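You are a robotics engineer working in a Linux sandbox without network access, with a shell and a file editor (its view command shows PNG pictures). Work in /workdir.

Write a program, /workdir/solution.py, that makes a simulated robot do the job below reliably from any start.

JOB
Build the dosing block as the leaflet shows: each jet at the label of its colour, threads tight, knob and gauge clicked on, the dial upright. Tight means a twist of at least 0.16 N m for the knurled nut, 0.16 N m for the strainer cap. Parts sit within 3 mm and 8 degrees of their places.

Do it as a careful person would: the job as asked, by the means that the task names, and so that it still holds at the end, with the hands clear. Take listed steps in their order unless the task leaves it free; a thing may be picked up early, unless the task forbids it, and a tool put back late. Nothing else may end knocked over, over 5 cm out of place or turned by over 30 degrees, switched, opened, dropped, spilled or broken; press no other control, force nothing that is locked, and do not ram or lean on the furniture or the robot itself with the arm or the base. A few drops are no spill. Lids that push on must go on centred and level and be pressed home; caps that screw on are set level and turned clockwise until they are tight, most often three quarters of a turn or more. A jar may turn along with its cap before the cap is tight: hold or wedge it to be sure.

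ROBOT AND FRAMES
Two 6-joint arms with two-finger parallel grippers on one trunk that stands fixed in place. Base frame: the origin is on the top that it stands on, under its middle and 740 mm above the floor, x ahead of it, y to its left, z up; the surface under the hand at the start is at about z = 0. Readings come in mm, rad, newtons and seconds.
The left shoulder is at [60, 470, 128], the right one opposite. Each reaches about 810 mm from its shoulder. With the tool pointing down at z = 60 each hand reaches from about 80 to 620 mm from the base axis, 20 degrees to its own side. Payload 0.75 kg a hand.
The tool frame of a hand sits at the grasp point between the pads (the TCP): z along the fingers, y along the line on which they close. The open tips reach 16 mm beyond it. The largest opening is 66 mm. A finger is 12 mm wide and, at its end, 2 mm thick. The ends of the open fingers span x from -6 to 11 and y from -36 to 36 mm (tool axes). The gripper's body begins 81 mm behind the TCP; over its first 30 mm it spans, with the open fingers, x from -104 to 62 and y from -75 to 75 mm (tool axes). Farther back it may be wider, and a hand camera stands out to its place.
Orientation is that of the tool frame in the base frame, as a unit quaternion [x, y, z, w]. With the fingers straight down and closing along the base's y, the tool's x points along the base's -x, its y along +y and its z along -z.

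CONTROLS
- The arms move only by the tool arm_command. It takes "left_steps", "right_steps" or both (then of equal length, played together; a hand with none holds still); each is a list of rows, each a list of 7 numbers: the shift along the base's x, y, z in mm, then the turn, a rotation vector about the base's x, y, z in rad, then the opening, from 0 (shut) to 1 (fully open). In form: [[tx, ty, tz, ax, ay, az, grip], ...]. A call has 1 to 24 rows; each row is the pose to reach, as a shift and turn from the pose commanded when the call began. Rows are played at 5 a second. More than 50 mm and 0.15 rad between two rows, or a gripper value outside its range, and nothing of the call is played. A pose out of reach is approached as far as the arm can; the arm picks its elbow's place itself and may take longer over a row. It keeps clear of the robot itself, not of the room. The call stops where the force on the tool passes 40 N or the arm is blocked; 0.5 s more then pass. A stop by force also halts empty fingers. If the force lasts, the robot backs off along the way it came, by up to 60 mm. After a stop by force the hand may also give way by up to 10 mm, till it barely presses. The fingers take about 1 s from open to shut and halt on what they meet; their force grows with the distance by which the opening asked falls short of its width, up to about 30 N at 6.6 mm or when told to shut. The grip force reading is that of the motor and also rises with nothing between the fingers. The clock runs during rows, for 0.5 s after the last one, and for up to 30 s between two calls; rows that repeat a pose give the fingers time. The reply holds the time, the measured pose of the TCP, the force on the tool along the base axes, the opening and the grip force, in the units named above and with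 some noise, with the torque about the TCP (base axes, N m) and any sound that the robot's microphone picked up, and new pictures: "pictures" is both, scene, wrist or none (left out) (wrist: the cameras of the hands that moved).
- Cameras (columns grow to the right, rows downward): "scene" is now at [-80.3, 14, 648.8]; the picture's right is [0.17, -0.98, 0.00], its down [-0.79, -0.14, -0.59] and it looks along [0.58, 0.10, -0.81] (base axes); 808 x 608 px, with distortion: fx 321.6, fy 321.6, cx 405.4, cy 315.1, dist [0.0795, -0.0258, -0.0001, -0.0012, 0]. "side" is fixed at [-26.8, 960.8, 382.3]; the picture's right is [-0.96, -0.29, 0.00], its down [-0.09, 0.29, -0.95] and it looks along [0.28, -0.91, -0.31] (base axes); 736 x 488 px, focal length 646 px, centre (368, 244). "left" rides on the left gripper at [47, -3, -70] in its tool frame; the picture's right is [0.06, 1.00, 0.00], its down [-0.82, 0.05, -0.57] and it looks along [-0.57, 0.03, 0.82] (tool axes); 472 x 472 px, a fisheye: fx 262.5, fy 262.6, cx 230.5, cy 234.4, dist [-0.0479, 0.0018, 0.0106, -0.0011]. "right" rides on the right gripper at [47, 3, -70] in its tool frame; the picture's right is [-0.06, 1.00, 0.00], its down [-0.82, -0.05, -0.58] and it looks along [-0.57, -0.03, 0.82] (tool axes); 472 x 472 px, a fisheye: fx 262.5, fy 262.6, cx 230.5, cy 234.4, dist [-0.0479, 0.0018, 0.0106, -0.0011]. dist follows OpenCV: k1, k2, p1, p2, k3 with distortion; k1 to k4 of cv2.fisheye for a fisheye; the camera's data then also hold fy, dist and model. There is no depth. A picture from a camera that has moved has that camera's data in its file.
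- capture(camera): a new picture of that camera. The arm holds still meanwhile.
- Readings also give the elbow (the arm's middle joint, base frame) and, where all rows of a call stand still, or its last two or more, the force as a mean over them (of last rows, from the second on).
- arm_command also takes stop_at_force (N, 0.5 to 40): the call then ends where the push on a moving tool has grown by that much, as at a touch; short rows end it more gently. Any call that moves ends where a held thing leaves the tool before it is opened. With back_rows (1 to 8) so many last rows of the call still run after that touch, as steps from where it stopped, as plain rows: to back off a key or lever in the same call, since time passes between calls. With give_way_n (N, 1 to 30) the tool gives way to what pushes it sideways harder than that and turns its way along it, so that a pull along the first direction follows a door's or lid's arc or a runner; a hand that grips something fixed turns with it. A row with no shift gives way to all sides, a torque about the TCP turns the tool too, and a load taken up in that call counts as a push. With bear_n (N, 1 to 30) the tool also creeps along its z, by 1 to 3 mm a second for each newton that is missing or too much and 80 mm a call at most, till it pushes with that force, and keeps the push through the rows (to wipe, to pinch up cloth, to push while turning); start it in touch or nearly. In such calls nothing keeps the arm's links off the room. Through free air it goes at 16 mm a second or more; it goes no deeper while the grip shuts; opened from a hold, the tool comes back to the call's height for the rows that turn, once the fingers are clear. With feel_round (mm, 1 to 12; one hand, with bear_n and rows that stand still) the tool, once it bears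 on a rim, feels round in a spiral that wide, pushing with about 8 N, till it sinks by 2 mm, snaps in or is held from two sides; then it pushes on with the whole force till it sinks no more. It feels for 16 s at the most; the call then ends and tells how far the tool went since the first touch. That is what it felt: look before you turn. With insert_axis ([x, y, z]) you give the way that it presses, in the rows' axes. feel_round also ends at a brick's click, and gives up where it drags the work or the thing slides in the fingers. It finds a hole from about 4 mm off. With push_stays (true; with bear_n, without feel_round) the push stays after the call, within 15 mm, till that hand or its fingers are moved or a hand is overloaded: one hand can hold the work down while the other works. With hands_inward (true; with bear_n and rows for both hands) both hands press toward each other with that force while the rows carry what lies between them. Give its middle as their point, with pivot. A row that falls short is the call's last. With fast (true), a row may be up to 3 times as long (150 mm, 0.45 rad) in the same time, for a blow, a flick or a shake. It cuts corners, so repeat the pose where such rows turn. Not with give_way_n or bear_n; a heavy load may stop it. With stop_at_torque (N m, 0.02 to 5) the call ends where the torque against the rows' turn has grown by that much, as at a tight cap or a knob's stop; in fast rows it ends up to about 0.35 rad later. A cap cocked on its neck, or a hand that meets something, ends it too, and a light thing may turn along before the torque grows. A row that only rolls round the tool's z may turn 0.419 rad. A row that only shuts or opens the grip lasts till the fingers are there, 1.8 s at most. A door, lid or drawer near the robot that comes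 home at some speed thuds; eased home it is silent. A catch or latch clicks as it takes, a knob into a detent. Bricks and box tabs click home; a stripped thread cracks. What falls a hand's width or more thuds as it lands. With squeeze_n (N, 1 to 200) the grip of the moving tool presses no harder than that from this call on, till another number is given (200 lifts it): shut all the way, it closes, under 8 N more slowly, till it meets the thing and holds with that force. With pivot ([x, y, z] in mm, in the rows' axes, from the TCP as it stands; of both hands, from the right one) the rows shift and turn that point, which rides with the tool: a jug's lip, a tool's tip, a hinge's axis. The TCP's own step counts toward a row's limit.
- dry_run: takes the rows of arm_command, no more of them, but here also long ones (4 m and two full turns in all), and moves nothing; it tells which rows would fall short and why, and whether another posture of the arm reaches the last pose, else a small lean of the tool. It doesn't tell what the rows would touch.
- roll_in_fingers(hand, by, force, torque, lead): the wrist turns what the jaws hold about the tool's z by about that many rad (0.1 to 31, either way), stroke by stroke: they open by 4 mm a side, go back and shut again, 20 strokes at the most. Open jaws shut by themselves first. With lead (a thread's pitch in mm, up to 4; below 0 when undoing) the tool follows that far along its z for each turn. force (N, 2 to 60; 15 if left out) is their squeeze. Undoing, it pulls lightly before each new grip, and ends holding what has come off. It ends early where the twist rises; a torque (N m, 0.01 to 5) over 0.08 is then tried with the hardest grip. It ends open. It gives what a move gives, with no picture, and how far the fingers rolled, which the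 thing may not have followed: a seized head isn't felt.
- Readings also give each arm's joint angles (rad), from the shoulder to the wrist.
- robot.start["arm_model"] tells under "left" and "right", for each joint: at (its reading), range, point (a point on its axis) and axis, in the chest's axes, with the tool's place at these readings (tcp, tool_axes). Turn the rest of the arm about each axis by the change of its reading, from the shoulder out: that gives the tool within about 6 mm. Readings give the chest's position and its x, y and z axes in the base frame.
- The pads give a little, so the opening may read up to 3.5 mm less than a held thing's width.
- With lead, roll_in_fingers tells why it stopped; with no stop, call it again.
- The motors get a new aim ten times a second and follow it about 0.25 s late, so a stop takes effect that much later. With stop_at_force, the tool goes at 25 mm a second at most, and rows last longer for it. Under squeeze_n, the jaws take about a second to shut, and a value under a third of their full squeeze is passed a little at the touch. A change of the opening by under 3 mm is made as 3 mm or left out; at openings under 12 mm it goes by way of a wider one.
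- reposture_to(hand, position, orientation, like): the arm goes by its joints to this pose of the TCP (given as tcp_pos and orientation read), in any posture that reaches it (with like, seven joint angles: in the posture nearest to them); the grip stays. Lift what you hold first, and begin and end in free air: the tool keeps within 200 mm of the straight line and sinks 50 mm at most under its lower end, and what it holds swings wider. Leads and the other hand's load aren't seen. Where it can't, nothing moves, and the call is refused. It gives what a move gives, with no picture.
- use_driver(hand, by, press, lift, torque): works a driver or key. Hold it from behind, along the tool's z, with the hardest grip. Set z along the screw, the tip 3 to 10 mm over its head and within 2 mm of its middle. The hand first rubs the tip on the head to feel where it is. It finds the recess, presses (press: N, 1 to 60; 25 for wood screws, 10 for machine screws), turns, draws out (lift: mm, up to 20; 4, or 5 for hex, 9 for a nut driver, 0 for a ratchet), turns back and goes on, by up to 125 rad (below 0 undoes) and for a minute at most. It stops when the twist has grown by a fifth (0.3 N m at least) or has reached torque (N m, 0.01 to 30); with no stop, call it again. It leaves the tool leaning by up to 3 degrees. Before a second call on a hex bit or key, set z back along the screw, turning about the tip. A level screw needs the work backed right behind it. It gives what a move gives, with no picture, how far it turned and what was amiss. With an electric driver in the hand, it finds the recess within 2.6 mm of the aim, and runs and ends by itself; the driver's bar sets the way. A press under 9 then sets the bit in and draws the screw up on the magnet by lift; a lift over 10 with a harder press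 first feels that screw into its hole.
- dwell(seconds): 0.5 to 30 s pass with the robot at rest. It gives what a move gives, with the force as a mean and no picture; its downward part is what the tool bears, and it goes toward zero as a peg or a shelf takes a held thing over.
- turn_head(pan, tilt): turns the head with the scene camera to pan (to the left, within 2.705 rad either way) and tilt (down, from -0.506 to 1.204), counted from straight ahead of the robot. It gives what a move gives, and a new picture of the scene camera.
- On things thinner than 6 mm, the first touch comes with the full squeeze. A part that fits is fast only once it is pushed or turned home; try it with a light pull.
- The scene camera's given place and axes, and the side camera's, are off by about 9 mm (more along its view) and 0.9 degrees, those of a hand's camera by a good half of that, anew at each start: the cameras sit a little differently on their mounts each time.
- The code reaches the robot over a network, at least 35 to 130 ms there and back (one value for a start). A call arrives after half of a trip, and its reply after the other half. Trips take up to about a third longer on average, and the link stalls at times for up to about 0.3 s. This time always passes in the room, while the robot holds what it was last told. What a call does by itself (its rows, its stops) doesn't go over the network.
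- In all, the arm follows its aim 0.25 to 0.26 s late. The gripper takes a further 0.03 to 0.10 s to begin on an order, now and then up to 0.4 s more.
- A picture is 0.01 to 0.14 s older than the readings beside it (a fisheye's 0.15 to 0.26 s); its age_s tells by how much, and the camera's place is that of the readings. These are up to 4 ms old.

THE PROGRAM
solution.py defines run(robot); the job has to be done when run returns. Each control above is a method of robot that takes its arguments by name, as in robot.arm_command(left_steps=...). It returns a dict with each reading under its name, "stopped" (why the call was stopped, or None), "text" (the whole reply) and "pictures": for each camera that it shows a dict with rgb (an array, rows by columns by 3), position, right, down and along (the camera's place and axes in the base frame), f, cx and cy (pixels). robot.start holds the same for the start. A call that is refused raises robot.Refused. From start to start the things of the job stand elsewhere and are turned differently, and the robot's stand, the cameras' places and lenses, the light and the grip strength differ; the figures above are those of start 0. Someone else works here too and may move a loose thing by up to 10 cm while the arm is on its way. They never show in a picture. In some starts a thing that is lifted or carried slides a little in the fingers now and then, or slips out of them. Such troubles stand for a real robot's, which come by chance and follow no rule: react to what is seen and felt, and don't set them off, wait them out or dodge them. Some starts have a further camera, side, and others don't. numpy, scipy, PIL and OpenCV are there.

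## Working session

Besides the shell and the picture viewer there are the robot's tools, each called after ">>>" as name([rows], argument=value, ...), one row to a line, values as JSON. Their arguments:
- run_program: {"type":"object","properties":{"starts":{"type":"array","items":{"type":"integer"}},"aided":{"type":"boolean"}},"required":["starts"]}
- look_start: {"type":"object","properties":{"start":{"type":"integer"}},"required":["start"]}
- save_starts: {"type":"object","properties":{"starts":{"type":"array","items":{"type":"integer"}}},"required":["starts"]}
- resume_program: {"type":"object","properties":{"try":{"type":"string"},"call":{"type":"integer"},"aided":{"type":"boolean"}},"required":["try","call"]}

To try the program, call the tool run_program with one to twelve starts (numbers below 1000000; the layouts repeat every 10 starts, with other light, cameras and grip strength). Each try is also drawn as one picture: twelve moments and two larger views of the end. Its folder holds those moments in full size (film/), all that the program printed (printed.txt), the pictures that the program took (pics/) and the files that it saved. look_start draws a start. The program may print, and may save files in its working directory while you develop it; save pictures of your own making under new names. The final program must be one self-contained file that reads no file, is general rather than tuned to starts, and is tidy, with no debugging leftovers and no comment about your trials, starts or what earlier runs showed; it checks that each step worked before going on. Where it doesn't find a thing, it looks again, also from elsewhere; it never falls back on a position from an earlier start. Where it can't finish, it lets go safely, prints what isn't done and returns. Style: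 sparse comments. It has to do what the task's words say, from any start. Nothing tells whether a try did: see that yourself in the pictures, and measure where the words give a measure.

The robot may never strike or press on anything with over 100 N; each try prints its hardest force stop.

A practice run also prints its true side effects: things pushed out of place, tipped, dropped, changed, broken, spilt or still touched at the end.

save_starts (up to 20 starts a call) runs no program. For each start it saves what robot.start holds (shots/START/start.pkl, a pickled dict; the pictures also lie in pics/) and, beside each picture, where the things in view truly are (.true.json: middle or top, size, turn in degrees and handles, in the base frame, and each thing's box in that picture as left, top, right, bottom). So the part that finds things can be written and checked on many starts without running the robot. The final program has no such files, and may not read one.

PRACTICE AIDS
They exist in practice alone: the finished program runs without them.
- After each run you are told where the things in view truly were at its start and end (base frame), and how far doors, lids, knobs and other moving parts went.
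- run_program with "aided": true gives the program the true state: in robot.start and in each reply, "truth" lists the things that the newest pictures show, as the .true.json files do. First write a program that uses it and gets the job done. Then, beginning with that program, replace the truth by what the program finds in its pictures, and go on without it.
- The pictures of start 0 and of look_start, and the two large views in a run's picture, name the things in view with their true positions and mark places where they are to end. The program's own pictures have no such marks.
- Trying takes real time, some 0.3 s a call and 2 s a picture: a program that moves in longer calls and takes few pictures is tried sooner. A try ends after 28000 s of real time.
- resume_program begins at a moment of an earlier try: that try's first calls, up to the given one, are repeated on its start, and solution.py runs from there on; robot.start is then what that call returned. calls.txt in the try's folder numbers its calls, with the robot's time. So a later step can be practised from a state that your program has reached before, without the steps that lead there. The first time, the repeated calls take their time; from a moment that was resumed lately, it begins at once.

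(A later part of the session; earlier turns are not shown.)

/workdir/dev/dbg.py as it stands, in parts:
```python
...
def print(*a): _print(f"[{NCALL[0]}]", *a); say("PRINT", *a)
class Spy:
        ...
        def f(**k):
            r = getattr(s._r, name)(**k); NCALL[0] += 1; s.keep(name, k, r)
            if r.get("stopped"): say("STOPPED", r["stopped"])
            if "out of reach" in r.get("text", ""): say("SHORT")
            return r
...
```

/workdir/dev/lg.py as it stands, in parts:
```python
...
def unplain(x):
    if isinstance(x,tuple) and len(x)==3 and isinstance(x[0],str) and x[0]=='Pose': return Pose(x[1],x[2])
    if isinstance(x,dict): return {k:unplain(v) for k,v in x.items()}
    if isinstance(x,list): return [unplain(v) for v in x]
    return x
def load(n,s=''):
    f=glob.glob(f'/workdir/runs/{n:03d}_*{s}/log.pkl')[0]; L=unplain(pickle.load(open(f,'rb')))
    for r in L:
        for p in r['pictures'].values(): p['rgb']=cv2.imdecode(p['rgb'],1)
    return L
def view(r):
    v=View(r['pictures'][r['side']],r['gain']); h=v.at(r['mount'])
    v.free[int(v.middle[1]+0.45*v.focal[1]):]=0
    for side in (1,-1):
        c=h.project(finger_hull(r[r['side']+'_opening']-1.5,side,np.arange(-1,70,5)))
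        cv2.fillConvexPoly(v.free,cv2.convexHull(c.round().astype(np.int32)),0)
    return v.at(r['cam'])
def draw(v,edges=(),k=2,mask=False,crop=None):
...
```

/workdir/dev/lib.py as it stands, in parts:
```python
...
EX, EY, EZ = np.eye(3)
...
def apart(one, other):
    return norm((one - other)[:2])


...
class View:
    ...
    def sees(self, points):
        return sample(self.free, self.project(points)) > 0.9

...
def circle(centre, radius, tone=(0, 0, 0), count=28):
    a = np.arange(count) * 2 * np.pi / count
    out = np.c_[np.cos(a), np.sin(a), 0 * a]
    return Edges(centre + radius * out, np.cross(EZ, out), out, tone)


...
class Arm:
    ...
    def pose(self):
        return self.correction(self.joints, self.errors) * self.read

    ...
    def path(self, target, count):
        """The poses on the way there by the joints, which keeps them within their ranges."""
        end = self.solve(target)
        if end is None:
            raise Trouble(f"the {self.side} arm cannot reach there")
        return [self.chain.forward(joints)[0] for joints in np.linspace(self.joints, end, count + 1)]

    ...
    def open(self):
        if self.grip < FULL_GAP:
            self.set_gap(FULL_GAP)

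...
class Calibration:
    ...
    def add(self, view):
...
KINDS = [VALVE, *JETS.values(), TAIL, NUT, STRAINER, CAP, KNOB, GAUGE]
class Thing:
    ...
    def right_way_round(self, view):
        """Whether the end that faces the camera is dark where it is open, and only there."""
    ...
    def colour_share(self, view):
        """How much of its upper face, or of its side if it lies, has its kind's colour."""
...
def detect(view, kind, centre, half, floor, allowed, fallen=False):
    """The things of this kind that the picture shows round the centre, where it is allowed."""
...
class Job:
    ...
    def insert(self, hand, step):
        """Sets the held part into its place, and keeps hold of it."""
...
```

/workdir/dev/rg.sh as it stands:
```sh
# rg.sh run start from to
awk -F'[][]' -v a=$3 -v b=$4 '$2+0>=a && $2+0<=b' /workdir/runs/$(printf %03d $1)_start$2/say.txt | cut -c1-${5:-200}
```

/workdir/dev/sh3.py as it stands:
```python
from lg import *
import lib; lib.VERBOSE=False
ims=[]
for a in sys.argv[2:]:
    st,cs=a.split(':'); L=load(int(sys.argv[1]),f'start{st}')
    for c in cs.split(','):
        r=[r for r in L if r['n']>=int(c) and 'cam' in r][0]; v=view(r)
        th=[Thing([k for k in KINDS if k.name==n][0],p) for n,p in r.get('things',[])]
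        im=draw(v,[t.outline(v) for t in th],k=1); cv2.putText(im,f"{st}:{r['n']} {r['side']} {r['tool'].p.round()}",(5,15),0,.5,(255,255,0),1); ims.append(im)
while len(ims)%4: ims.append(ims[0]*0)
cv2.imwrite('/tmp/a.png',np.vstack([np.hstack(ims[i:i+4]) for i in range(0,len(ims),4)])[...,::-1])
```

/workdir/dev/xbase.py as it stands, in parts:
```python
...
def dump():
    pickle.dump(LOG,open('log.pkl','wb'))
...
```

```bash
cd /workdir/dev; export OMP_NUM_THREADS=1 OPENBLAS_NUM_THREADS=1; cat > cl.py <<'E'
import pickle,sys,glob
import numpy as np
from scipy.spatial.transform import Rotation
np.set_printoptions(suppress=True,linewidth=200)
d=glob.glob(f'/workdir/runs/{int(sys.argv[1]):03d}_start{sys.argv[2]}')[0]
L=pickle.load(open(d+'/log.pkl','rb'))
for a in sys.argv[3:]:
  lo,hi=map(int,a.split('-'))
  for r in L:
    if lo<=r['n']<=hi and 'left_tcp_pos' in r and r['call']!='start':
        s='right' if 'right_steps' in r['args'] else 'left'
        st=r['args'].get(s+'_steps',[[0]*7]); ax=Rotation.from_quat(r[s+'_orientation']).as_matrix()[:,2]
        print(r['n'],s[0],len(st),np.round(st[-1][:3]).astype(int),'p',np.round(r[s+'_tcp_pos']).astype(int),'ax',ax.round(1),'q',np.round(r[s+'_joint angles'],1)[[0,1,3,4,5,6]],'gap',r[s+'_opening'],'F',np.round(r[s+'_ft_force']).astype(int),r.get('heard',''),(r.get('stopped') or '')[30:55])
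E
python cl.py 25 33 270-275 1041-1058; timeout 200 python sh3.py 25 33:270,278,1033,1030
```

```text
270 l 2 [0 0 0] p [314 453  78] ax [-0.  0. -1.] q [ 0.1 -0.2  2.3 -0.   1.1 -0. ] gap 65.8 F [1 1 4]  
272 l 3 [0 0 0] p [313 454  77] ax [-0.  0. -1.] q [ 0.1 -0.2  2.3 -0.   1.1 -0. ] gap 31.9 F [-2  0  1]  
273 l 3 [ 10  -3 -38] p [323 452  42] ax [-0.  0. -1.] q [ 0.1 -0.1  2.3 -0.   0.9 -0. ] gap 31.9 F [ 0 -1  3]  
274 l 2 [  2  -3 -15] p [325 455  37] ax [-0.  0. -1.] q [ 0.1 -0.   2.3 -0.1  0.9 -0. ] gap 31.5 F [-3  3  2]  the force on the tool pas
275 l 5 [  7  -5 142] p [334 450 175] ax [-0.  0. -1.] q [ 0.1 -0.2  2.  -0.   1.4 -0. ] gap 31.9 F [ 1  2 -4]  
1041 l 3 [0 0 0] p [334 -56  34] ax [ 0.1 -0.1 -1. ] q [ 1.1  0.9  0.7 -0.   1.4  0.1] gap 18.5 F [  8 -16   0]  
1042 l 4 [-1 -3 45] p [335 -61  91] ax [ 0.1 -0.1 -1. ] q [ 1.1  0.9  0.5 -0.   1.6  0.1] gap 18.5 F [-5 12 -2]  
1043 l 2 [ 0 -2 36] p [332 -64 126] ax [ 0.1 -0.1 -1. ] q [ 1.1  1.   0.3 -0.   1.7  0.1] gap 18.5 F [-1  3  2]  
1044 l 3 [0 0 0] p [332 -63 121] ax [ 0.1 -0.1 -1. ] q [ 1.1  1.   0.3 -0.   1.7  0.1] gap 66.0 F [-3  5  1]  
1045 l 3 [0 0 0] p [332 -63 121] ax [ 0.1 -0.1 -1. ] q [ 1.1  1.   0.2 -0.   1.8  0.1] gap 0.0 F [-2  3  1]  
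1046 l 3 [0 0 0] p [332 -63 121] ax [ 0.1 -0.1 -1. ] q [ 1.1  1.   0.2 -0.1  1.8  0.1] gap 0.0 F [-1  3  2]  
1047 l 3 [0 0 0] p [332 -63 121] ax [ 0.1 -0.1 -1. ] q [ 1.1  1.   0.2 -0.1  1.8  0.1] gap 12.0 F [-1  2  2]  
1048 l 2 [-1 -3 56] p [332 -72 177] ax [ 0.2 -0.2 -1. ] q [ 1.1  1.   0.1 -0.1  1.8  0.1] gap 12.0 F [  8 -16  10]  
1049 l 2 [ 0 -2 38] p [329 -65 148] ax [ 0.1 -0.1 -1. ] q [ 1.1  1.   0.1 -0.1  1.8  0.1] gap 12.0 F [ 13 -25  13]  the force on the tool pas
1050 l 1 [ 0 -2 28] p [330 -68 147] ax [ 0.1 -0.1 -1. ] q [ 1.1  1.   0.2 -0.1  1.8  0.1] gap 12.0 F [  9 -19   4]  
1051 l 1 [ 0 -2 30] p [331 -72 181] ax [ 0.2 -0.2 -1. ] q [ 1.1  1.   0.2 -0.1  1.7  0.1] gap 12.0 F [ 10 -22   6]  
1052 l 2 [ 0 -2 35] p [331 -72 181] ax [ 0.2 -0.2 -1. ] q [ 1.1  1.   0.2 -0.1  1.7  0.1] gap 12.0 F [  8 -17   4]  
1053 l 2 [ 0 -2 34] p [331 -76 200] ax [ 0.2 -0.3 -0.9] q [ 1.1  1.   0.2 -0.1  1.7  0.1] gap 12.0 F [  9 -19   6]  
1054 l 1 [ 0 -1 15] p [332 -77 212] ax [ 0.2 -0.3 -0.9] q [ 1.1  0.9  0.1 -0.1  1.7  0.1] gap 12.0 F [ 16 -32  18]  
1055 l 20 [  0 541  26] p [406  26 175] ax [ 0.1 -0.  -1. ] q [ 0.9  1.   0.2 -0.1  1.9  0. ] gap 12.0 F [-2  0  1]  the arm was blocked; the 
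1056 l 2 [ 0 -3 43] p [406  28 160] ax [ 0.  0. -1.] q [ 0.9  1.   0.2 -0.1  2.   0. ] gap 12.0 F [-1 -1  1]  the arm was blocked; the 
1057 l 1 [ 0 -1 18] p [404  32 148] ax [ 0.   0.1 -1. ] q [ 0.9  1.   0.2 -0.1  2.   0. ] gap 12.0 F [ 14 -18  11]  
1058 l 2 [ 0 -2 31] p [390  49  98] ax [-0.1  0.2 -1. ] q [ 0.9  1.1  0.2 -0.1  2.1  0. ] gap 12.0 F [-11  14  -3]  the arm was blocked; the 
```

View /tmp/a.png

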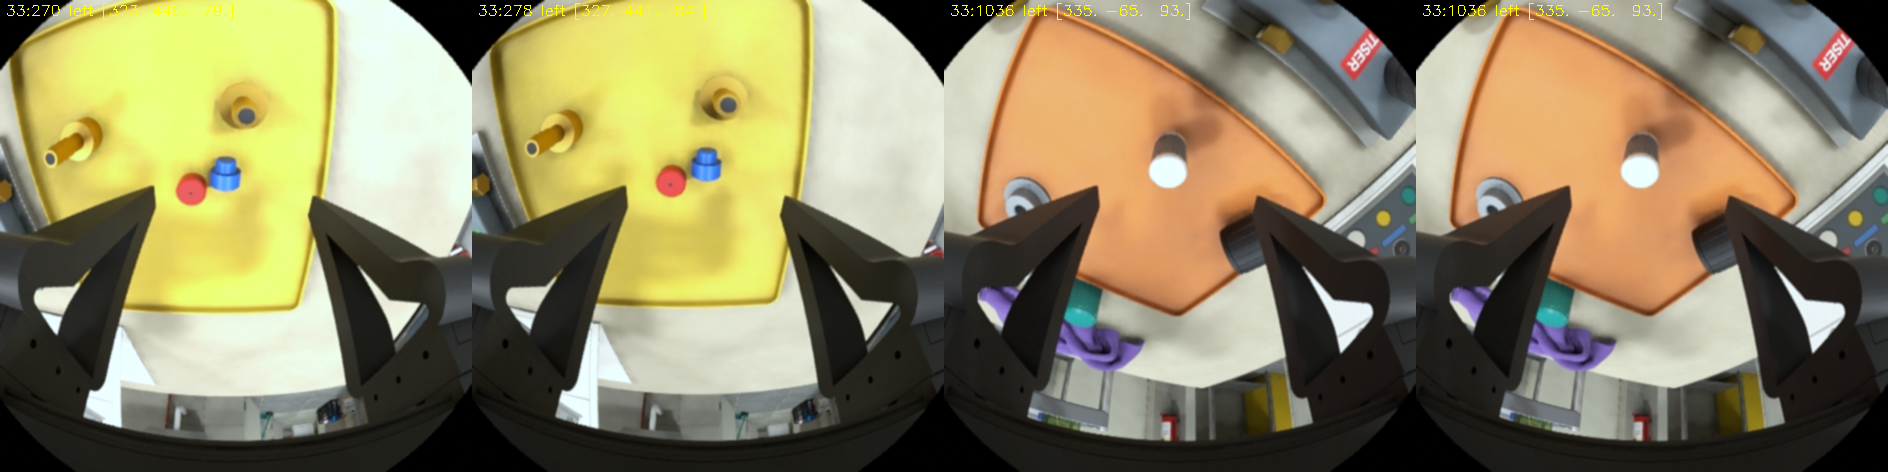

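```bash
cd /workdir/dev; export OMP_NUM_THREADS=1 OPENBLAS_NUM_THREADS=1; cat > /tmp/g.py <<'E'
import pickle,glob,numpy as np
for d in sorted(glob.glob('/workdir/runs/023_*')):
    L=[r for r in pickle.load(open(d+'/log.pkl','rb')) if 'left_tcp_pos' in r]
    out=[]
    for s in('left','right'):
        x=np.array([[r[s+'_joint angles'][3],*r[s+'_tcp_pos'],r['n']] for r in L])
        low=x[x[:,3]<110]
        out.append(f"{s} min {x[x[:,0].argmin()].round(2).tolist()} n<.5 {(x[:,0]<.5).sum()} low {low[low[:,0].argmin()].round(2).tolist()}")
    print(d[-2:],out[0],'|',out[1][:60])
print(L[0]['arm_model']['left']['range'])
E
timeout 400 python /tmp/g.py
```

```text
30 left min [0.35, 137.3, -74.1, 197.2, 588.0] n<.5 12 low [0.53, 212.4, -156.7, 96.7, 1113.0] | right min [0.26, 304.0, 70.9, 181.5, 41.0] n<.5 6 low [1.23,
31 left min [0.28, 403.9, 19.7, 154.1, 383.0] n<.5 31 low [0.3, 274.7, -112.3, 71.5, 870.0] | right min [0.24, 360.0, 58.9, 173.9, 39.0] n<.5 17 low [0.79
32 left min [0.24, 161.4, -120.6, 107.2, 905.0] n<.5 45 low [0.24, 161.4, -120.6, 107.2, 905.0] | right min [0.46, 289.4, 80.6, 180.5, 42.0] n<.5 3 low [1.22,
33 left min [0.29, 332.7, -62.5, 173.4, 824.0] n<.5 12 low [0.41, 415.2, -48.1, 106.9, 404.0] | right min [0.26, 334.9, 91.5, 181.7, 40.0] n<.5 25 low [0.74
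34 left min [0.23, 231.4, -161.0, 176.4, 1172.0] n<.5 28 low [0.24, 226.1, -162.3, 81.4, 1166.0] | right min [0.37, 270.5, 94.9, 191.5, 47.0] n<.5 8 low [1.18,
35 left min [0.22, 192.8, -165.8, 77.8, 1064.0] n<.5 39 low [0.22, 192.8, -165.8, 77.8, 1064.0] | right min [0.22, 320.9, 66.1, 175.7, 40.0] n<.5 13 low [0.65
36 left min [0.35, 144.0, -77.3, 187.4, 731.0] n<.5 19 low [0.48, 318.3, -127.7, 106.5, 826.0] | right min [0.24, 264.7, 77.4, 172.5, 41.0] n<.5 5 low [1.22,
37 left min [0.22, 376.3, 6.2, 139.9, 811.0] n<.5 52 low [0.46, 380.0, 3.1, 101.1, 335.0] | right min [0.36, 286.3, 82.7, 149.5, 35.0] n<.5 3 low [1.21,
38 left min [0.26, 175.8, -110.8, 42.6, 1112.0] n<.5 21 low [0.26, 175.8, -110.8, 42.6, 1112.0] | right min [0.21, 329.7, 66.3, 178.4, 41.0] n<.5 11 low [0.91Traceback (most recent call last):
  File "/tmp/g.py", line 8, in <module>
    out.append(f"{s} min {x[x[:,0].argmin()].round(2).tolist()} n<.5 {(x[:,0]<.5).sum()} low {low[low[:,0].argmin()].round(2).tolist()}")
                                                                                                  ~~~~~~~~~~~~~~~^^
ValueError: attempt to get argmin of an empty sequence
```

```bash
cd /workdir/dev; bash rg.sh 25 37 398 430 170 | grep -v "block\|checkp"; echo; bash rg.sh 25 38 460 640 150 | grep -v "block\|checkp\|spot" | head -50
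```

```text
[398] PRINT attempt 1: slipped
[404]  observed [('hose tail', 279, 323, 12, 0.81, 1.8), ('hose tail', 198, 336, 16, 0.72, 1.6)]
[407]  observed [('hose tail', 278, 323, 14, 0.8, 1.9), ('hose tail', 198, 336, 15, 0.73, 1.4)]
[408] seen hose tail [265.73 306.13  19.83] 106.08 0.79 -53.09
[414] gripped 22.8 [22.56  0.05  3.04] short 0.58
[414] PRINT attempt 2: the fingers missed the hose tail
[420]  observed []
[421] seen hose tail [266.11 304.28  20.27] 105.57 0.75 -53.1
[428] gripped 19.5 [-18.41  -0.18   9.06] short 6.45
[428] PRINT attempt 3: the fingers missed the hose tail
[429] STOPPED stopped in row 3 (left hand): the held thing left the tool; the commanded pose is now the measured one
[429] PRINT attempt 4: the left arm was stopped on its way

[460] PRINT attempt 1: slipped
[467]  observed [('hose tail', 192, 340, 24, 0.73, 0.0)]
[468] seen hose tail [192.18 339.83   2.83] 0.62 0.72 -0.0
[475] gripped 10.5 [ 2.58 -0.38 32.66] short -0.34
[480] held [0.64, 0.65, 0.39, 0.62, 0.65, 0.5, 0.57, 0.39, 0.41] [ 1.18 -0.1  37.91] moved [-1.41 -0.1   5.25  0.04  2.32  0.  ] axis [ -1.75   0.04 -
[494] foot [ 0.56  0.6  -2.19] True drag 1.0
[504] PLACED hose tail 0.85 [ 1.42 -0.48  1.83  0.07  0.49 -0.  ]
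[508]  observed [('hose tail', 228, 470, 24, 0.78, 0.0)]
[526] seen hose tail [227.74 469.85   2.61] 0.96 0.8 -0.0
[528]  observed [('hose tail', 228, 470, 24, 0.78, 0.0)]
[541] seen hose tail [228.45 470.12   2.78] 0.93 0.79 0.0
[548] gripped 10.5 [ 2.77  0.3  33.2 ] short 0.2
[554] held [0.61, 0.64, 0.48, 0.61, 0.4, 0.66, 0.54, 0.41, 0.36] [ 2.54 -0.28 37.23] moved [-0.23 -0.28  4.04  0.55  2.11 -0.  ] axis [ -1.37   0.55 -
[573] foot [ 0.13  0.6  -2.21] True drag 3.9
[584] PLACED hose tail 0.76 [-0.3  -1.04  0.06 -0.17  0.13  0.  ]
[587]  observed []
[589]  observed []
[592]  observed []
[594]  observed []
[596]  observed []
[598]  observed [('hose tail', 211, 206, 9, 0.69, 1.8)]
[601]  observed []
[602] seen hose tail [210.42 183.69  13.8 ] 105.16 0.63 -3.46
[609] gripped 24.2 [-15.69  -1.42  11.39] short 8.54
[609] PRINT attempt 1: the fingers missed the hose tail
[613]  observed []
[613] PRINT attempt 2: the hose tail is not where it was seen
[616]  observed [('hose tail', 230, 237, 14, 0.69, 1.9)]
[619]  observed []
[619] PRINT attempt 3: the hose tail is not where it was seen
[622]  observed []
[624]  observed [('hose tail', 230, 238, 14, 0.69, 1.5)]
[626]  observed [('hose tail', 230, 239, 12, 0.66, 1.9)]
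[627] seen hose tail [230.72 259.71  19.31] 109.37 0.66 -1.91
[634] gripped 25.1 [-15.16   1.61  10.22] short 8.9
[634] PRINT attempt 4: the fingers missed the hose tail
[635] STOPPED stopped in row 6 (left hand): the held thing left the tool; the commanded pose is now the measured one
[635] PRINT attempt 5: the left arm was stopped on its way
[639]  observed [('hose tail', 222, 201, 9, 0.78, 1.8)]
[640] seen hose tail [220.25 180.22  14.23] 104.54 0.79 -9.46
```

```bash
cd /workdir/dev; bash rg.sh 25 30 832 911 140 | grep -v "block\|checkp\|spot" | head -24; echo; bash rg.sh 25 35 880 950 140 | grep -v "block\|checkp\|spot" | head -16;  echo; bash rg.sh 25 39 950 985 140 | grep -v "block\|checkp\|spot" | head -14; bash rg.sh 25 33 975 1000 140 | grep -v "block\|checkp\|spot" | head -14
```

```text
[838] PLACED knurled nut 0.79 [-0.34 -0.28  1.31  0.1   0.42 -0.  ]
[841]  observed [('knurled nut', -74, 115, 21, 0.68, 1.5)]
[842] SHORT
[843] SHORT
[844] SHORT
[845]  observed []
[845] PRINT attempt 1: the knurled nut is not where it was seen
[846] SHORT
[847]  observed []
[848] SHORT
[849] SHORT
[850]  observed []
[851] SHORT
[852]  observed []
[855]  observed []
[857]  observed []
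[859]  observed []
[861]  observed []
[863]  observed []
[865]  observed []
[867]  observed [('knurled nut', 200, 134, 54, 0.72, 1.7), ('knurled nut', 216, 63, 55, 0.72, 1.5), ('knurled nut', -73, 149, 21, 0.67, 1.6)
[870]  observed [('knurled nut', 205, 110, 53, 0.67, 1.8)]
[871] seen knurled nut [223.01 114.77  56.24] 101.2 0.57 -112.3
[875]  observed []

[880]  nudge -0.88 0.32 [-5.   7.1  0. ] 53.56
[881]  nudge -0.88 0.33 [-4.1  3.8  0.1] 53.56
[881] tight 0.32 0.33 0.04 turned 18.74 foot 53.56
[888] PLACED knurled nut 0.82 [ 0.13 -0.3   1.23 -0.07 -0.13 -0.  ]
[892]  observed []
[892] PRINT attempt 1: the knurled nut is not where it was seen
[896]  observed []
[898]  observed [('knurled nut', 240, 70, 51, 0.69, 1.6)]
[901]  observed []
[902] seen knurled nut [221.58  52.96  49.35] 86.22 0.57 7.81
[904]  observed []
[904] PRINT attempt 2: the knurled nut is not where it was seen
[907]  observed [('mesh strainer', 333, -70, 19, 0.82, 0.0)]
[909]  observed [('mesh strainer', 332, -67, 21, 0.79, 0.0), ('knurled nut', 243, 53, 51, 0.66, 1.6)]
[916]  observed []
[916] PRINT attempt 3: the knurled nut is not where it was seen

[953] PLACED knurled nut 0.77 [-0.09 -0.03  0.04 -0.11 -0.16  0.  ]
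[956]  observed [('flow knob', 164, -97, 11, 0.86, 0.0), ('knurled nut', -53, 133, 22, 0.65, 1.5)]
[960]  observed []
[960] PRINT attempt 1: the knurled nut is not where it was seen
[964]  observed []
[965] SHORT
[966]  observed []
[968]  observed []
[971]  observed []
[973]  observed []
[975]  observed []
[977]  observed []
[979]  observed [('knurled nut', 384, 103, 53, 0.66, 1.6)]
[982]  observed []
[975] PLACED knurled nut 0.76 [-0.35  0.02  1.44 -0.53  0.07  0.  ]
[978]  observed [('mesh strainer', 337, -77, 23, 0.62, 0.0)]
[980]  observed [('mesh strainer', 333, -71, 23, 0.83, 0.0), ('knurled nut', 425, -93, 21, 0.85, 1.6), ('flow knob', 176, -26, 15, 0.66, 0.0
[986]  observed [('mesh strainer', 333, -71, 23, 0.88, 0.0)]
[986] PRINT attempt 1: the knurled nut is not where it was seen
[990]  observed [('knurled nut', 394, 48, 54, 0.7, 1.5)]
[991] seen knurled nut [395.89  29.    52.98] 86.44 0.69 6.14
[994] SHORT
[997]  observed []
[997] PRINT attempt 2: the knurled nut is not where it was seen
```

```bash
cd /workdir/dev; export OMP_NUM_THREADS=1 OPENBLAS_NUM_THREADS=1; timeout 300 python sh3.py 25 30:841,875,855 35:892,907 39:956 33:980,986
```

```text
(no output)
```

View /tmp/a.png

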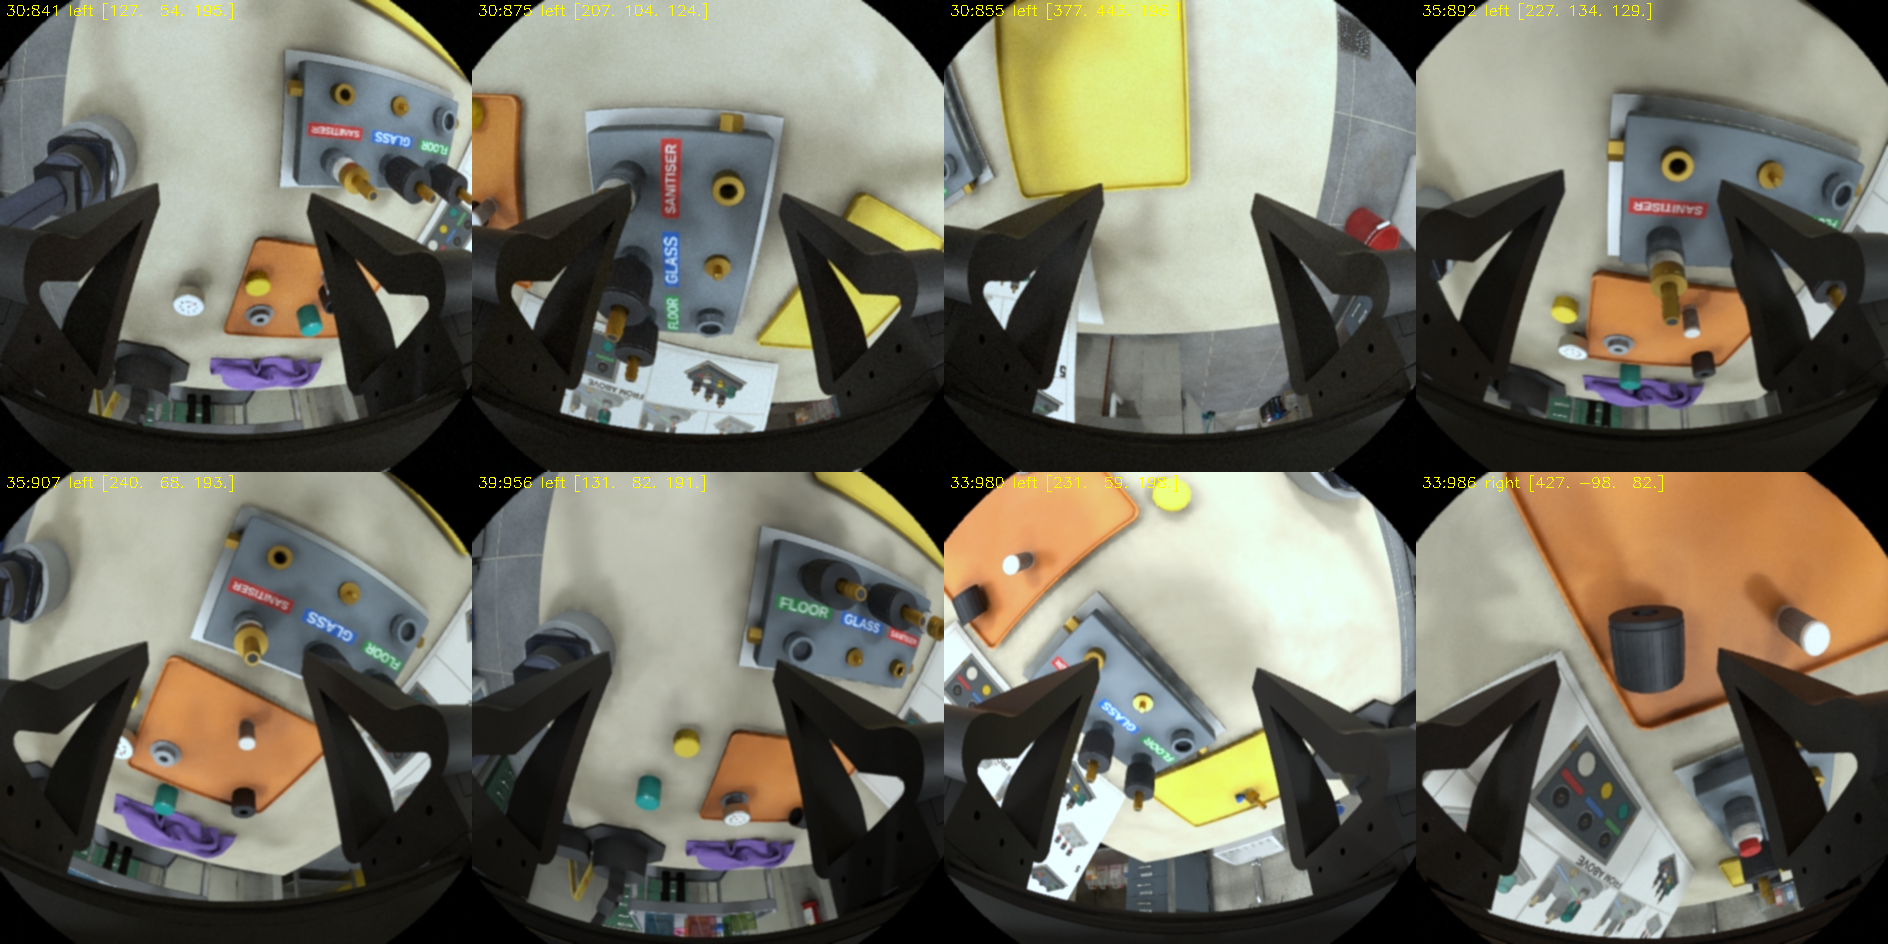

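```bash
cd /workdir/dev; cat ev.py; export OMP_NUM_THREADS=1 OPENBLAS_NUM_THREADS=1; cat > /tmp/g.py <<'E'
import pickle
L=pickle.load(open('/workdir/runs/025_start33/log.pkl','rb'))
for r in L:
    if r['n']==986 and 'truth' in r:
        print(type(r['truth']),len(r['truth']))
        for t in r['truth'][:4]: print(str(t)[:420])
E
python /tmp/g.py
```

```text
from lg import *
import time,collections,os
cv2.setNumThreads(1)
from multiprocessing import Pool
import lib; lib.VERBOSE=False
FALL=os.environ.get('FALL','')
def one(name):
    run_,_,st=name.partition(':'); L=load(int(run_),st and 'start'+st); good=[];bad=[];miss=[];n=0;t0=time.process_time(); B=None
    for r in L:
        b=[t for t in r.get('truth',[]) if t['name']=='dosing block']
        if b: B=Pose(np.array(b[0]['centre'])*[1,1,0],rot(np.radians(b[0]['yaw'])*EZ))
        if 'cam' not in r or r[r['side']+'_opening']<60 or r['n']<int(os.environ.get('FROM',45)): continue
        if r['n']%int(os.environ.get('MOD',1)): continue
        v=view(r); n+=1
        T=[(t['name'].replace('pressure ',''),np.array(t['centre'],float),t.get('tilt',0)) for t in r['truth']]
        ok=lambda p:(abs(B.inv()(p)[:2])>[135,88]).any() and apart(p,v.pose.p)<1.5*v.pose.p[2] and p[0]<480 and norm(p[:2])>75
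        c=v.pose.p*[1,1,0]; half=min(200,v.pose.p[2])
        for k in KINDS[:-1] if FALL=='1' else KINDS:
            if FALL and k is not GAUGE and not any(nm==k.name and ok(p) and apart(p,c)<half for nm,p,_ in T): continue
            F=detect(v,k,c,half,2.0,ok,bool(FALL))
            for f in F:
                m=[tl for nm,p,tl in T if nm==k.name and norm((p-f.middle)[:2])<18]
                if m and abs(m[0]-f.pose.tilt*57.3)<20: good.append((k.name+(' fallen' if m[0]>20 else ''),round(f.score,2)))
                elif k is GAUGE and f.pose.tilt<.2: good.append(('gauge?',round(f.score,2)))
                else: bad.append((name,r['n'],k.name,f.middle.round().tolist(),round(f.score,2),round(f.pose.tilt*57.3),[(nm,tl) for nm,p,tl in T if norm((p-f.middle)[:2])<25]))
            for nm,p,tl in T:
                if nm==k.name and ok(p) and norm((p-c)[:2])<half-15 and v.sees(p+circle(0*EZ,k.radius+10).points).all() and not any(norm((p-f.middle)[:2])<18 for f in F): miss.append((name,r['n'],nm,p.tolist(),tl))
    return good,bad,miss,n,time.process_time()-t0
R=Pool(2).map(one,sys.argv[1:]); good=collections.defaultdict(list)
for r in R:
    for k,g in r[0]: good[k].append(g)
bad=sum((r[1] for r in R),[]); miss=sum((r[2] for r in R),[])
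print(sum(r[3] for r in R),'views',sum(r[4] for r in R)/sum(r[3] for r in R),'s each')
for k,g in sorted(good.items()): print(k,len(g),np.percentile(g,[0,10,50]))
print('BAD',len(bad)); [print(*b) for b in bad[:20]]
print('MISS',len(miss)); [print(*b) for b in miss[:20]]
<class 'list'> 16
{'name': 'dosing block', 'centre': [357.0, 150.0, 30.0], 'size': [250.0, 156.0, 60.0], 'yaw': -85.0, 'tilt': 0, 'foot_top_z': [0.0, 60.0]}
{'name': 'check valve', 'centre': [400.0, 79.0, 59.0], 'size': [25.0, 25.0, 26.0], 'yaw': 133.0, 'tilt': 0, 'foot_top_z': [46.0, 72.0]}
{'name': 'green jet', 'centre': [386.0, 228.0, 74.0], 'size': [18.0, 18.0, 17.0], 'yaw': 179.0, 'tilt': 0, 'foot_top_z': [65.0, 82.0]}
{'name': 'hose tail', 'centre': [290.0, 454.0, 29.0], 'size': [26.0, 26.0, 43.0], 'yaw': 98.0, 'tilt': 31, 'foot_top_z': [2.0, 56.0]}
```

```bash
cd /workdir/dev; export OMP_NUM_THREADS=1 OPENBLAS_NUM_THREADS=1; cat > mkset.py <<'E'
# mkset.py run : pictures with open fingers and their truth, in one file
import pickle,glob,sys
out=[]
for d in sorted(glob.glob(f'/workdir/runs/{int(sys.argv[1]):03d}_*')):
    L=pickle.load(open(d+'/log.pkl','rb')); B=None; seen=set()
    for r in L:
        if 'block' in r: B=r['block']
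        if 'cam' in r and r[r['side']+'_opening']>60 and r['n']>45 and B is not None:
            key=(r['side'],tuple((r['tool'][1]/12).round()),tuple((r['tool'][2][:,0]*3).round()),str([t['centre'] for t in r.get('truth',[]) if t['tilt']>20]))
            if key in seen: continue
            seen.add(key); out.append(dict(r,start=int(d.split('start')[1]),B=B,text='',args=''))
pickle.dump(out,open(f'/tmp/set{sys.argv[1]}.pkl','wb')); print(len(out))
E
timeout 400 python mkset.py 25; cat > ds.py <<'E'
from lg import *
import lib; lib.VERBOSE=False
K={k.name:k for k in KINDS}
def dataset(run): return unplain(pickle.load(open(f'/tmp/set{run}.pkl','rb')))
def getview(r):
    r=dict(r,pictures={n:dict(p,rgb=cv2.imdecode(p['rgb'],1)) for n,p in r['pictures'].items()}); return view(r)
def truth(r): return [(t['name'].replace('pressure ',''),np.array(t['centre'],float),t['tilt']) for t in r.get('truth',[]) if 'block' not in t['name']]
def shown(v,k,p): return apart(p,v.pose.p)<0.9*v.pose.p[2] and v.sees(p+circle(0*EZ,k.radius+12).points).all()
E
cat > /tmp/g.py <<'E'
import sys; sys.path.insert(0,'/workdir/dev')
from ds import *
import collections
D=dataset(25); G=collections.defaultdict(dict)
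for r in D:
    T=[t for t in truth(r) if t[2]>20 and t[1][2]>0 and apart(t[1],r['cam'].p)<90 and r['cam'].p[2]<200]
    if not T: continue
    v=getview(r)
    for n,p,tl in T:
        if shown(v,K[n],p):
            key=(r['start'],tl//20,tuple((p/30).round()))
            a=draw(v,[],k=2,crop=(p,55)); cv2.putText(a,f"{r['start']}:{r['n']} t{tl}",(3,14),0,.5,(255,0,255),1); G[n.split()[-1]][key]=a
ims=[]
for n in('valve','nut','strainer','cap','knob','gauge','tail'):
    print(n,len(G[n])); ims+=list(G[n].values())[:7]
while len(ims)%8: ims.append(ims[0]*0)
cv2.imwrite('/tmp/a.png',np.vstack([np.hstack(ims[i:i+8]) for i in range(0,len(ims),8)])[...,::-1])
E
timeout 300 python /tmp/g.py
```

```text
811
valve 5
nut 3
strainer 6
cap 11
knob 4
gauge 0
tail 20
```

View /tmp/a.png

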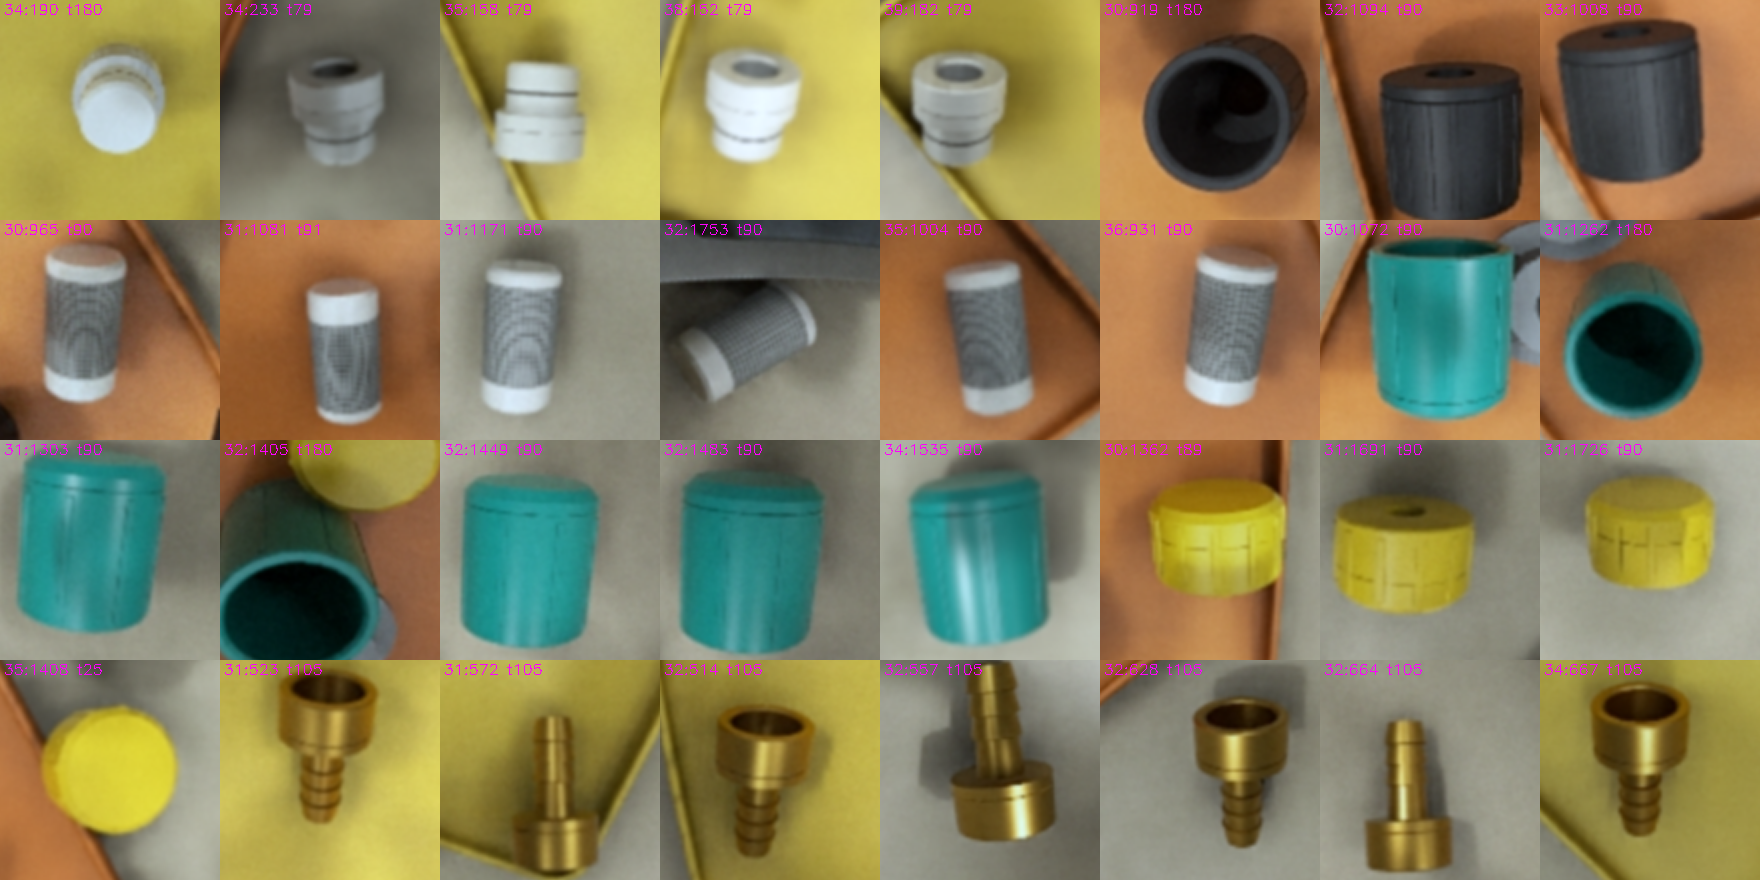

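```bash
cd /workdir/dev; export OMP_NUM_THREADS=1 OPENBLAS_NUM_THREADS=1; cat > ev2.py <<'E'
# ev2.py run kinds.. : fallen things found or not
from ds import *
import collections,os,time
cv2.setNumThreads(1)
from multiprocessing import Pool
D=dataset(int(sys.argv[1])); want=sys.argv[2:]
def one(i):
    r=D[i]; out=[]; B=r['B']
    T=[t for t in truth(r) if t[2]>20 and t[1][2]>0 and any(w in t[0] for w in want) and apart(t[1],r['cam'].p)<0.9*r['cam'].p[2]]
    if not T: return out
    v=getview(r)
    for n,p,tl in T:
        k=K[n]
        if not shown(v,k,p): continue
        tried=[]; _s=lib.settle
        def spy(view,trials):
            res=_s(view,trials); tried.extend(res); return res
        lib.settle=spy
        F=lib.detect(v,k,p,60,2.0,lambda q:True,True); lib.settle=_s
        near=lambda t:apart(t.middle,p)<18
        ok=[f for f in F if near(f) and abs(f.pose.tilt*57.3-tl)<20]
        info=[(round(t.score,2),round(t.pose.tilt*57.3),round(t.colour_share(v),2),int(t.right_way_round(v)),round(t.lowest)) for t in sorted(tried,key=lambda t:-t.score) if near(t)][:2]
        out.append((n.split()[-1],tl,r['cam'].p[2]<200,'ok' if ok else 'wrong' if any(map(near,F)) else 'miss',r['start'],r['n'],ok[0].score if ok else 0,info))
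    return out
R=sum(Pool(2).map(one,range(len(D)),4),[])
C=collections.defaultdict(list)
for x in R: C[x[0],x[1]>135,x[2]].append(x)
for key,xs in sorted(C.items()):
    c=collections.Counter(x[3] for x in xs); print(key[0],'inv' if key[1] else 'lie','near' if key[2] else 'far',dict(c),np.percentile([x[6] for x in xs if x[6]] or [0],[0,20,50]))
    for x in [x for x in xs if x[3]!='ok'][:int(os.environ.get('N',3))]: print('    ',x[3],x[4],x[5],'t',x[1],x[7])
E
time timeout 550 python ev2.py 25 valve jet tail nut strainer cap knob
```

```text
cap lie far {'ok': 4} [0.73 0.8  0.85]
cap lie near {'ok': 9, 'miss': 1} [0.67 0.74 0.77]
     miss 30 1068 t 90 [(0.53, 85, 1.0, 1, 2), (0.52, 98, 1.0, 0, 3)]
cap inv far {'ok': 4} [0.88 0.95 0.99]
cap inv near {'ok': 4} [0.68 0.7  0.78]
jet lie far {'wrong': 5, 'ok': 11} [0.65 0.79 0.86]
     wrong 30 306 t 64 [(0.61, 94, 0.79, 1, 2), (0.58, 180, 0.61, 1, 2)]
     wrong 30 312 t 64 [(0.68, 0, 0.55, 1, 1), (0.59, 89, 0.84, 1, 1)]
     wrong 33 474 t 90 [(0.84, 0, 1.0, 1, 2)]
jet lie near {'miss': 3, 'wrong': 2, 'ok': 16} [0.75 0.81 0.85]
     miss 30 309 t 64 [(0.51, 92, 0.94, 1, 3), (0.49, 1, 0.8, 1, 5)]
     miss 30 314 t 64 [(0.55, 92, 0.99, 1, 0), (0.52, 90, 1.0, 1, 2)]
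     wrong 30 317 t 64 [(0.6, 88, 0.71, 1, 4), (0.46, 93, 0.95, 1, -1)]
jet inv far {'wrong': 2} [0. 0. 0.]
     wrong 38 245 t 180 [(0.73, 1, 1.0, 1, 0)]
     wrong 38 251 t 180 [(0.71, 179, 1.0, 1, 1), (0.71, 1, 1.0, 1, 0)]
jet inv near {'miss': 1, 'ok': 1} [0.61 0.61 0.61]
     miss 38 248 t 180 [(0.74, 1, 1.0, 0, -1), (0.61, 179, 1.0, 1, 3)]
knob lie far {'miss': 2, 'wrong': 1} [0. 0. 0.]
     miss 35 1393 t 25 [(0.59, 179, 1.0, 0, 1), (0.54, 1, 1.0, 1, 4)]
     miss 35 1395 t 25 [(0.51, 92, 0.95, 1, 2), (0.5, 179, 1.0, 0, 3)]
     wrong 35 1398 t 25 [(0.59, 1, 1.0, 1, -2), (0.5, 179, 1.0, 0, -2)]
knob lie near {'ok': 4, 'miss': 2} [0.73 0.73 0.75]
     miss 35 1405 t 25 [(0.54, 0, 1.0, 1, 8), (0.49, 179, 1.0, 0, 8)]
     miss 35 1408 t 25 [(0.52, 1, 1.0, 1, 2), (0.5, 179, 1.0, 0, 1)]
nut lie far {'ok': 6} [0.69 0.78 0.8 ]
nut lie near {'ok': 2, 'miss': 2} [0.84 0.85 0.86]
     miss 33 986 t 90 [(0.67, 90, 1.0, 0, 2), (0.49, 91, 1.0, 0, 2)]
     miss 33 1008 t 90 [(0.69, 89, 1.0, 0, 2), (0.51, 94, 0.9, 1, 0)]
nut inv far {'ok': 2} [0.98 0.98 0.98]
nut inv near {'ok': 2} [0.75 0.76 0.78]
strainer lie far {'ok': 9, 'miss': 15} [0.64 0.72 0.82]
     miss 32 1091 t 90 [(0.63, 88, 0.58, 1, 1), (0.51, 0, 0.99, 1, 3)]
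     miss 32 1225 t 90 [(0.45, 84, 0.99, 1, -3), (0.43, 87, 0.89, 1, 0)]
     miss 32 1256 t 90 []
strainer lie near {'miss': 5, 'ok': 5} [0.64 0.65 0.72]
     miss 30 965 t 90 [(0.87, 79, 0.36, 1, 4), (0.83, 88, 0.4, 1, 5)]
     miss 31 1125 t 90 []
     miss 32 1231 t 90 []
tail lie far {'miss': 11, 'ok': 15} [0.69 0.73 0.81]
     miss 31 541 t 105 [(0.57, 90, 0.51, 1, 3), (0.54, 89, 0.63, 1, 1)]
     miss 31 1561 t 105 [(0.61, 94, 0.46, 1, 1), (0.57, 96, 0.92, 1, 1)]
     miss 33 474 t 31 [(0.51, 1, 0.86, 1, 3), (0.38, 92, 0.71, 1, 1)]
tail lie near {'ok': 39, 'miss': 10} [0.67 0.74 0.78]
     miss 31 557 t 105 [(0.47, 91, 0.91, 1, -1), (0.4, 107, 1.0, 1, 2)]
     miss 31 572 t 105 [(0.52, 108, 1.0, 1, 1), (0.47, 107, 1.0, 1, 4)]
     miss 32 444 t 105 [(0.63, 92, 1.0, 1, 4), (0.49, 105, 1.0, 1, 0)]
valve lie far {'ok': 3} [0.76 0.78 0.81]
valve lie near {'miss': 1, 'ok': 3} [0.67 0.68 0.69]
     miss 34 233 t 79 [(0.64, 83, 0.98, 1, -2), (0.4, 89, 0.86, 1, -1)]
valve inv far {'miss': 1, 'ok': 1} [0.87 0.87 0.87]
     miss 34 147 t 180 [(0.71, 1, 1.0, 1, -6)]
valve inv near {'miss': 1, 'ok': 1} [0.87 0.87 0.87]
     miss 34 130 t 180 [(0.4, 1, 1.0, 0, -3)]
real	0m27.875s
user	0m53.481s
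sys	0m0.933s
```

```bash
cd /workdir/dev; export OMP_NUM_THREADS=1 OPENBLAS_NUM_THREADS=1; for a in "31 1455 1550" "32 1640 1670" "34 1685 1725" "35 1297 1356"; do echo == $a; bash rg.sh 25 $a 130 | grep -v "block\|checkp\|spot\|\[\]\|SHORT" | head -11; done; timeout 300 python sh3.py 25 31:1461,1466,1487 32:1646,1652 34:1691 35:1303,1311
```

```text
== 31 1455 1550
[1455] PRINT attempt 1: slipped
[1461]  observed [('flow knob', 184, -121, 12, 0.88, 0.0), ('gauge', 178, -206, 17, 0.86, 3.1)]
[1464]  observed [('flow knob', 183, -121, 12, 0.93, 0.0), ('gauge', 177, -205, 14, 0.71, 3.1)]
[1465] seen gauge [ 176.34 -204.53   32.78] 177.99 0.73 179.98
[1467]  observed [('flow knob', 183, -121, 12, 0.87, 0.0)]
[1468] seen gauge [ 177.79 -206.26   33.03] 177.44 0.7 180.0
[1473] leaned look 0.43 [-0.43 -0.59  3.11] 135.45
[1480] gripped 58.2 [-14.17   0.48 -10.22] short 5.14
[1480] PRINT attempt 2: the fingers missed the gauge
[1484]  observed [('flow knob', 183, -122, 12, 0.93, 0.0)]
[1485] seen gauge [ 176.28 -204.64   32.84] 177.3 0.66 179.99
== 32 1640 1670
[1640] PRINT attempt 1: slipped
[1646]  observed [('flow knob', 250, -153, 13, 0.83, 0.0), ('gauge', 76, -238, 15, 0.79, 3.1)]
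[1652] PRINT attempt 2: the gauge is not where it was seen
[1659]  observed [('gauge', 75, -237, 17, 0.84, 3.1)]
[1665] PRINT attempt 3: the gauge is not where it was seen
== 34 1685 1725
[1685] PRINT attempt 1: slipped
[1691]  observed [('gauge', 244, -260, 21, 0.94, 0.0), ('flow knob', 230, -163, 15, 0.74, 0.0)]
[1693]  observed [('gauge', 245, -260, 22, 0.96, 0.0)]
[1694] seen gauge [ 245.42 -258.96    3.4 ] 2.32 0.96 -146.35
[1701] gripped 44.5 [ 1.76  0.4  36.55] short -0.43
[1703] STOPPED stopped in row 1 (right hand): the held thing left the tool; the commanded pose is now the measured one
[1703] PRINT attempt 2: the right arm was stopped on its way
[1709]  observed [('flow knob', 230, -161, 13, 0.76, 0.0)]
[1711]  observed [('flow knob', 230, -163, 15, 0.8, 0.0), ('gauge', 256, -224, 29, 0.76, 3.1)]
[1714]  observed [('flow knob', 230, -163, 15, 0.72, 0.0)]
[1714] PRINT attempt 3: the gauge is not where it was seen
== 35 1297 1356
[1297] PRINT attempt 1: slipped
[1303]  observed [('knurled nut', 406, -197, 19, 0.9, 0.0), ('flow knob', 175, -101, 11, 0.82, 0.0), ('gauge', 138, -159, 15, 0.86
[1306]  observed [('flow knob', 175, -100, 13, 0.9, 0.0), ('gauge', 166, -168, 13, 0.95, 0.8)]
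[1307] seen gauge [ 179.6  -169.      1.82] 46.16 0.95 88.34
[1311]  observed [('flow knob', 175, -100, 12, 0.84, 0.0)]
[1311] PRINT attempt 2: the gauge is not where it was seen
[1314]  observed [('flow knob', 176, -100, 10, 0.76, 0.0), ('mesh strainer', 153, -174, 22, 0.6, 0.0)]
[1316]  observed [('flow knob', 177, -100, 10, 0.65, 0.0), ('mesh strainer', 157, -156, 24, 0.63, 0.0)]
[1319]  observed [('flow knob', 175, -100, 13, 0.64, 0.0)]
[1341]  observed [('knurled nut', 400, -191, 18, 0.92, 0.0)]
[1343]  observed [('knurled nut', 401, -197, 22, 0.96, 0.0)]
```

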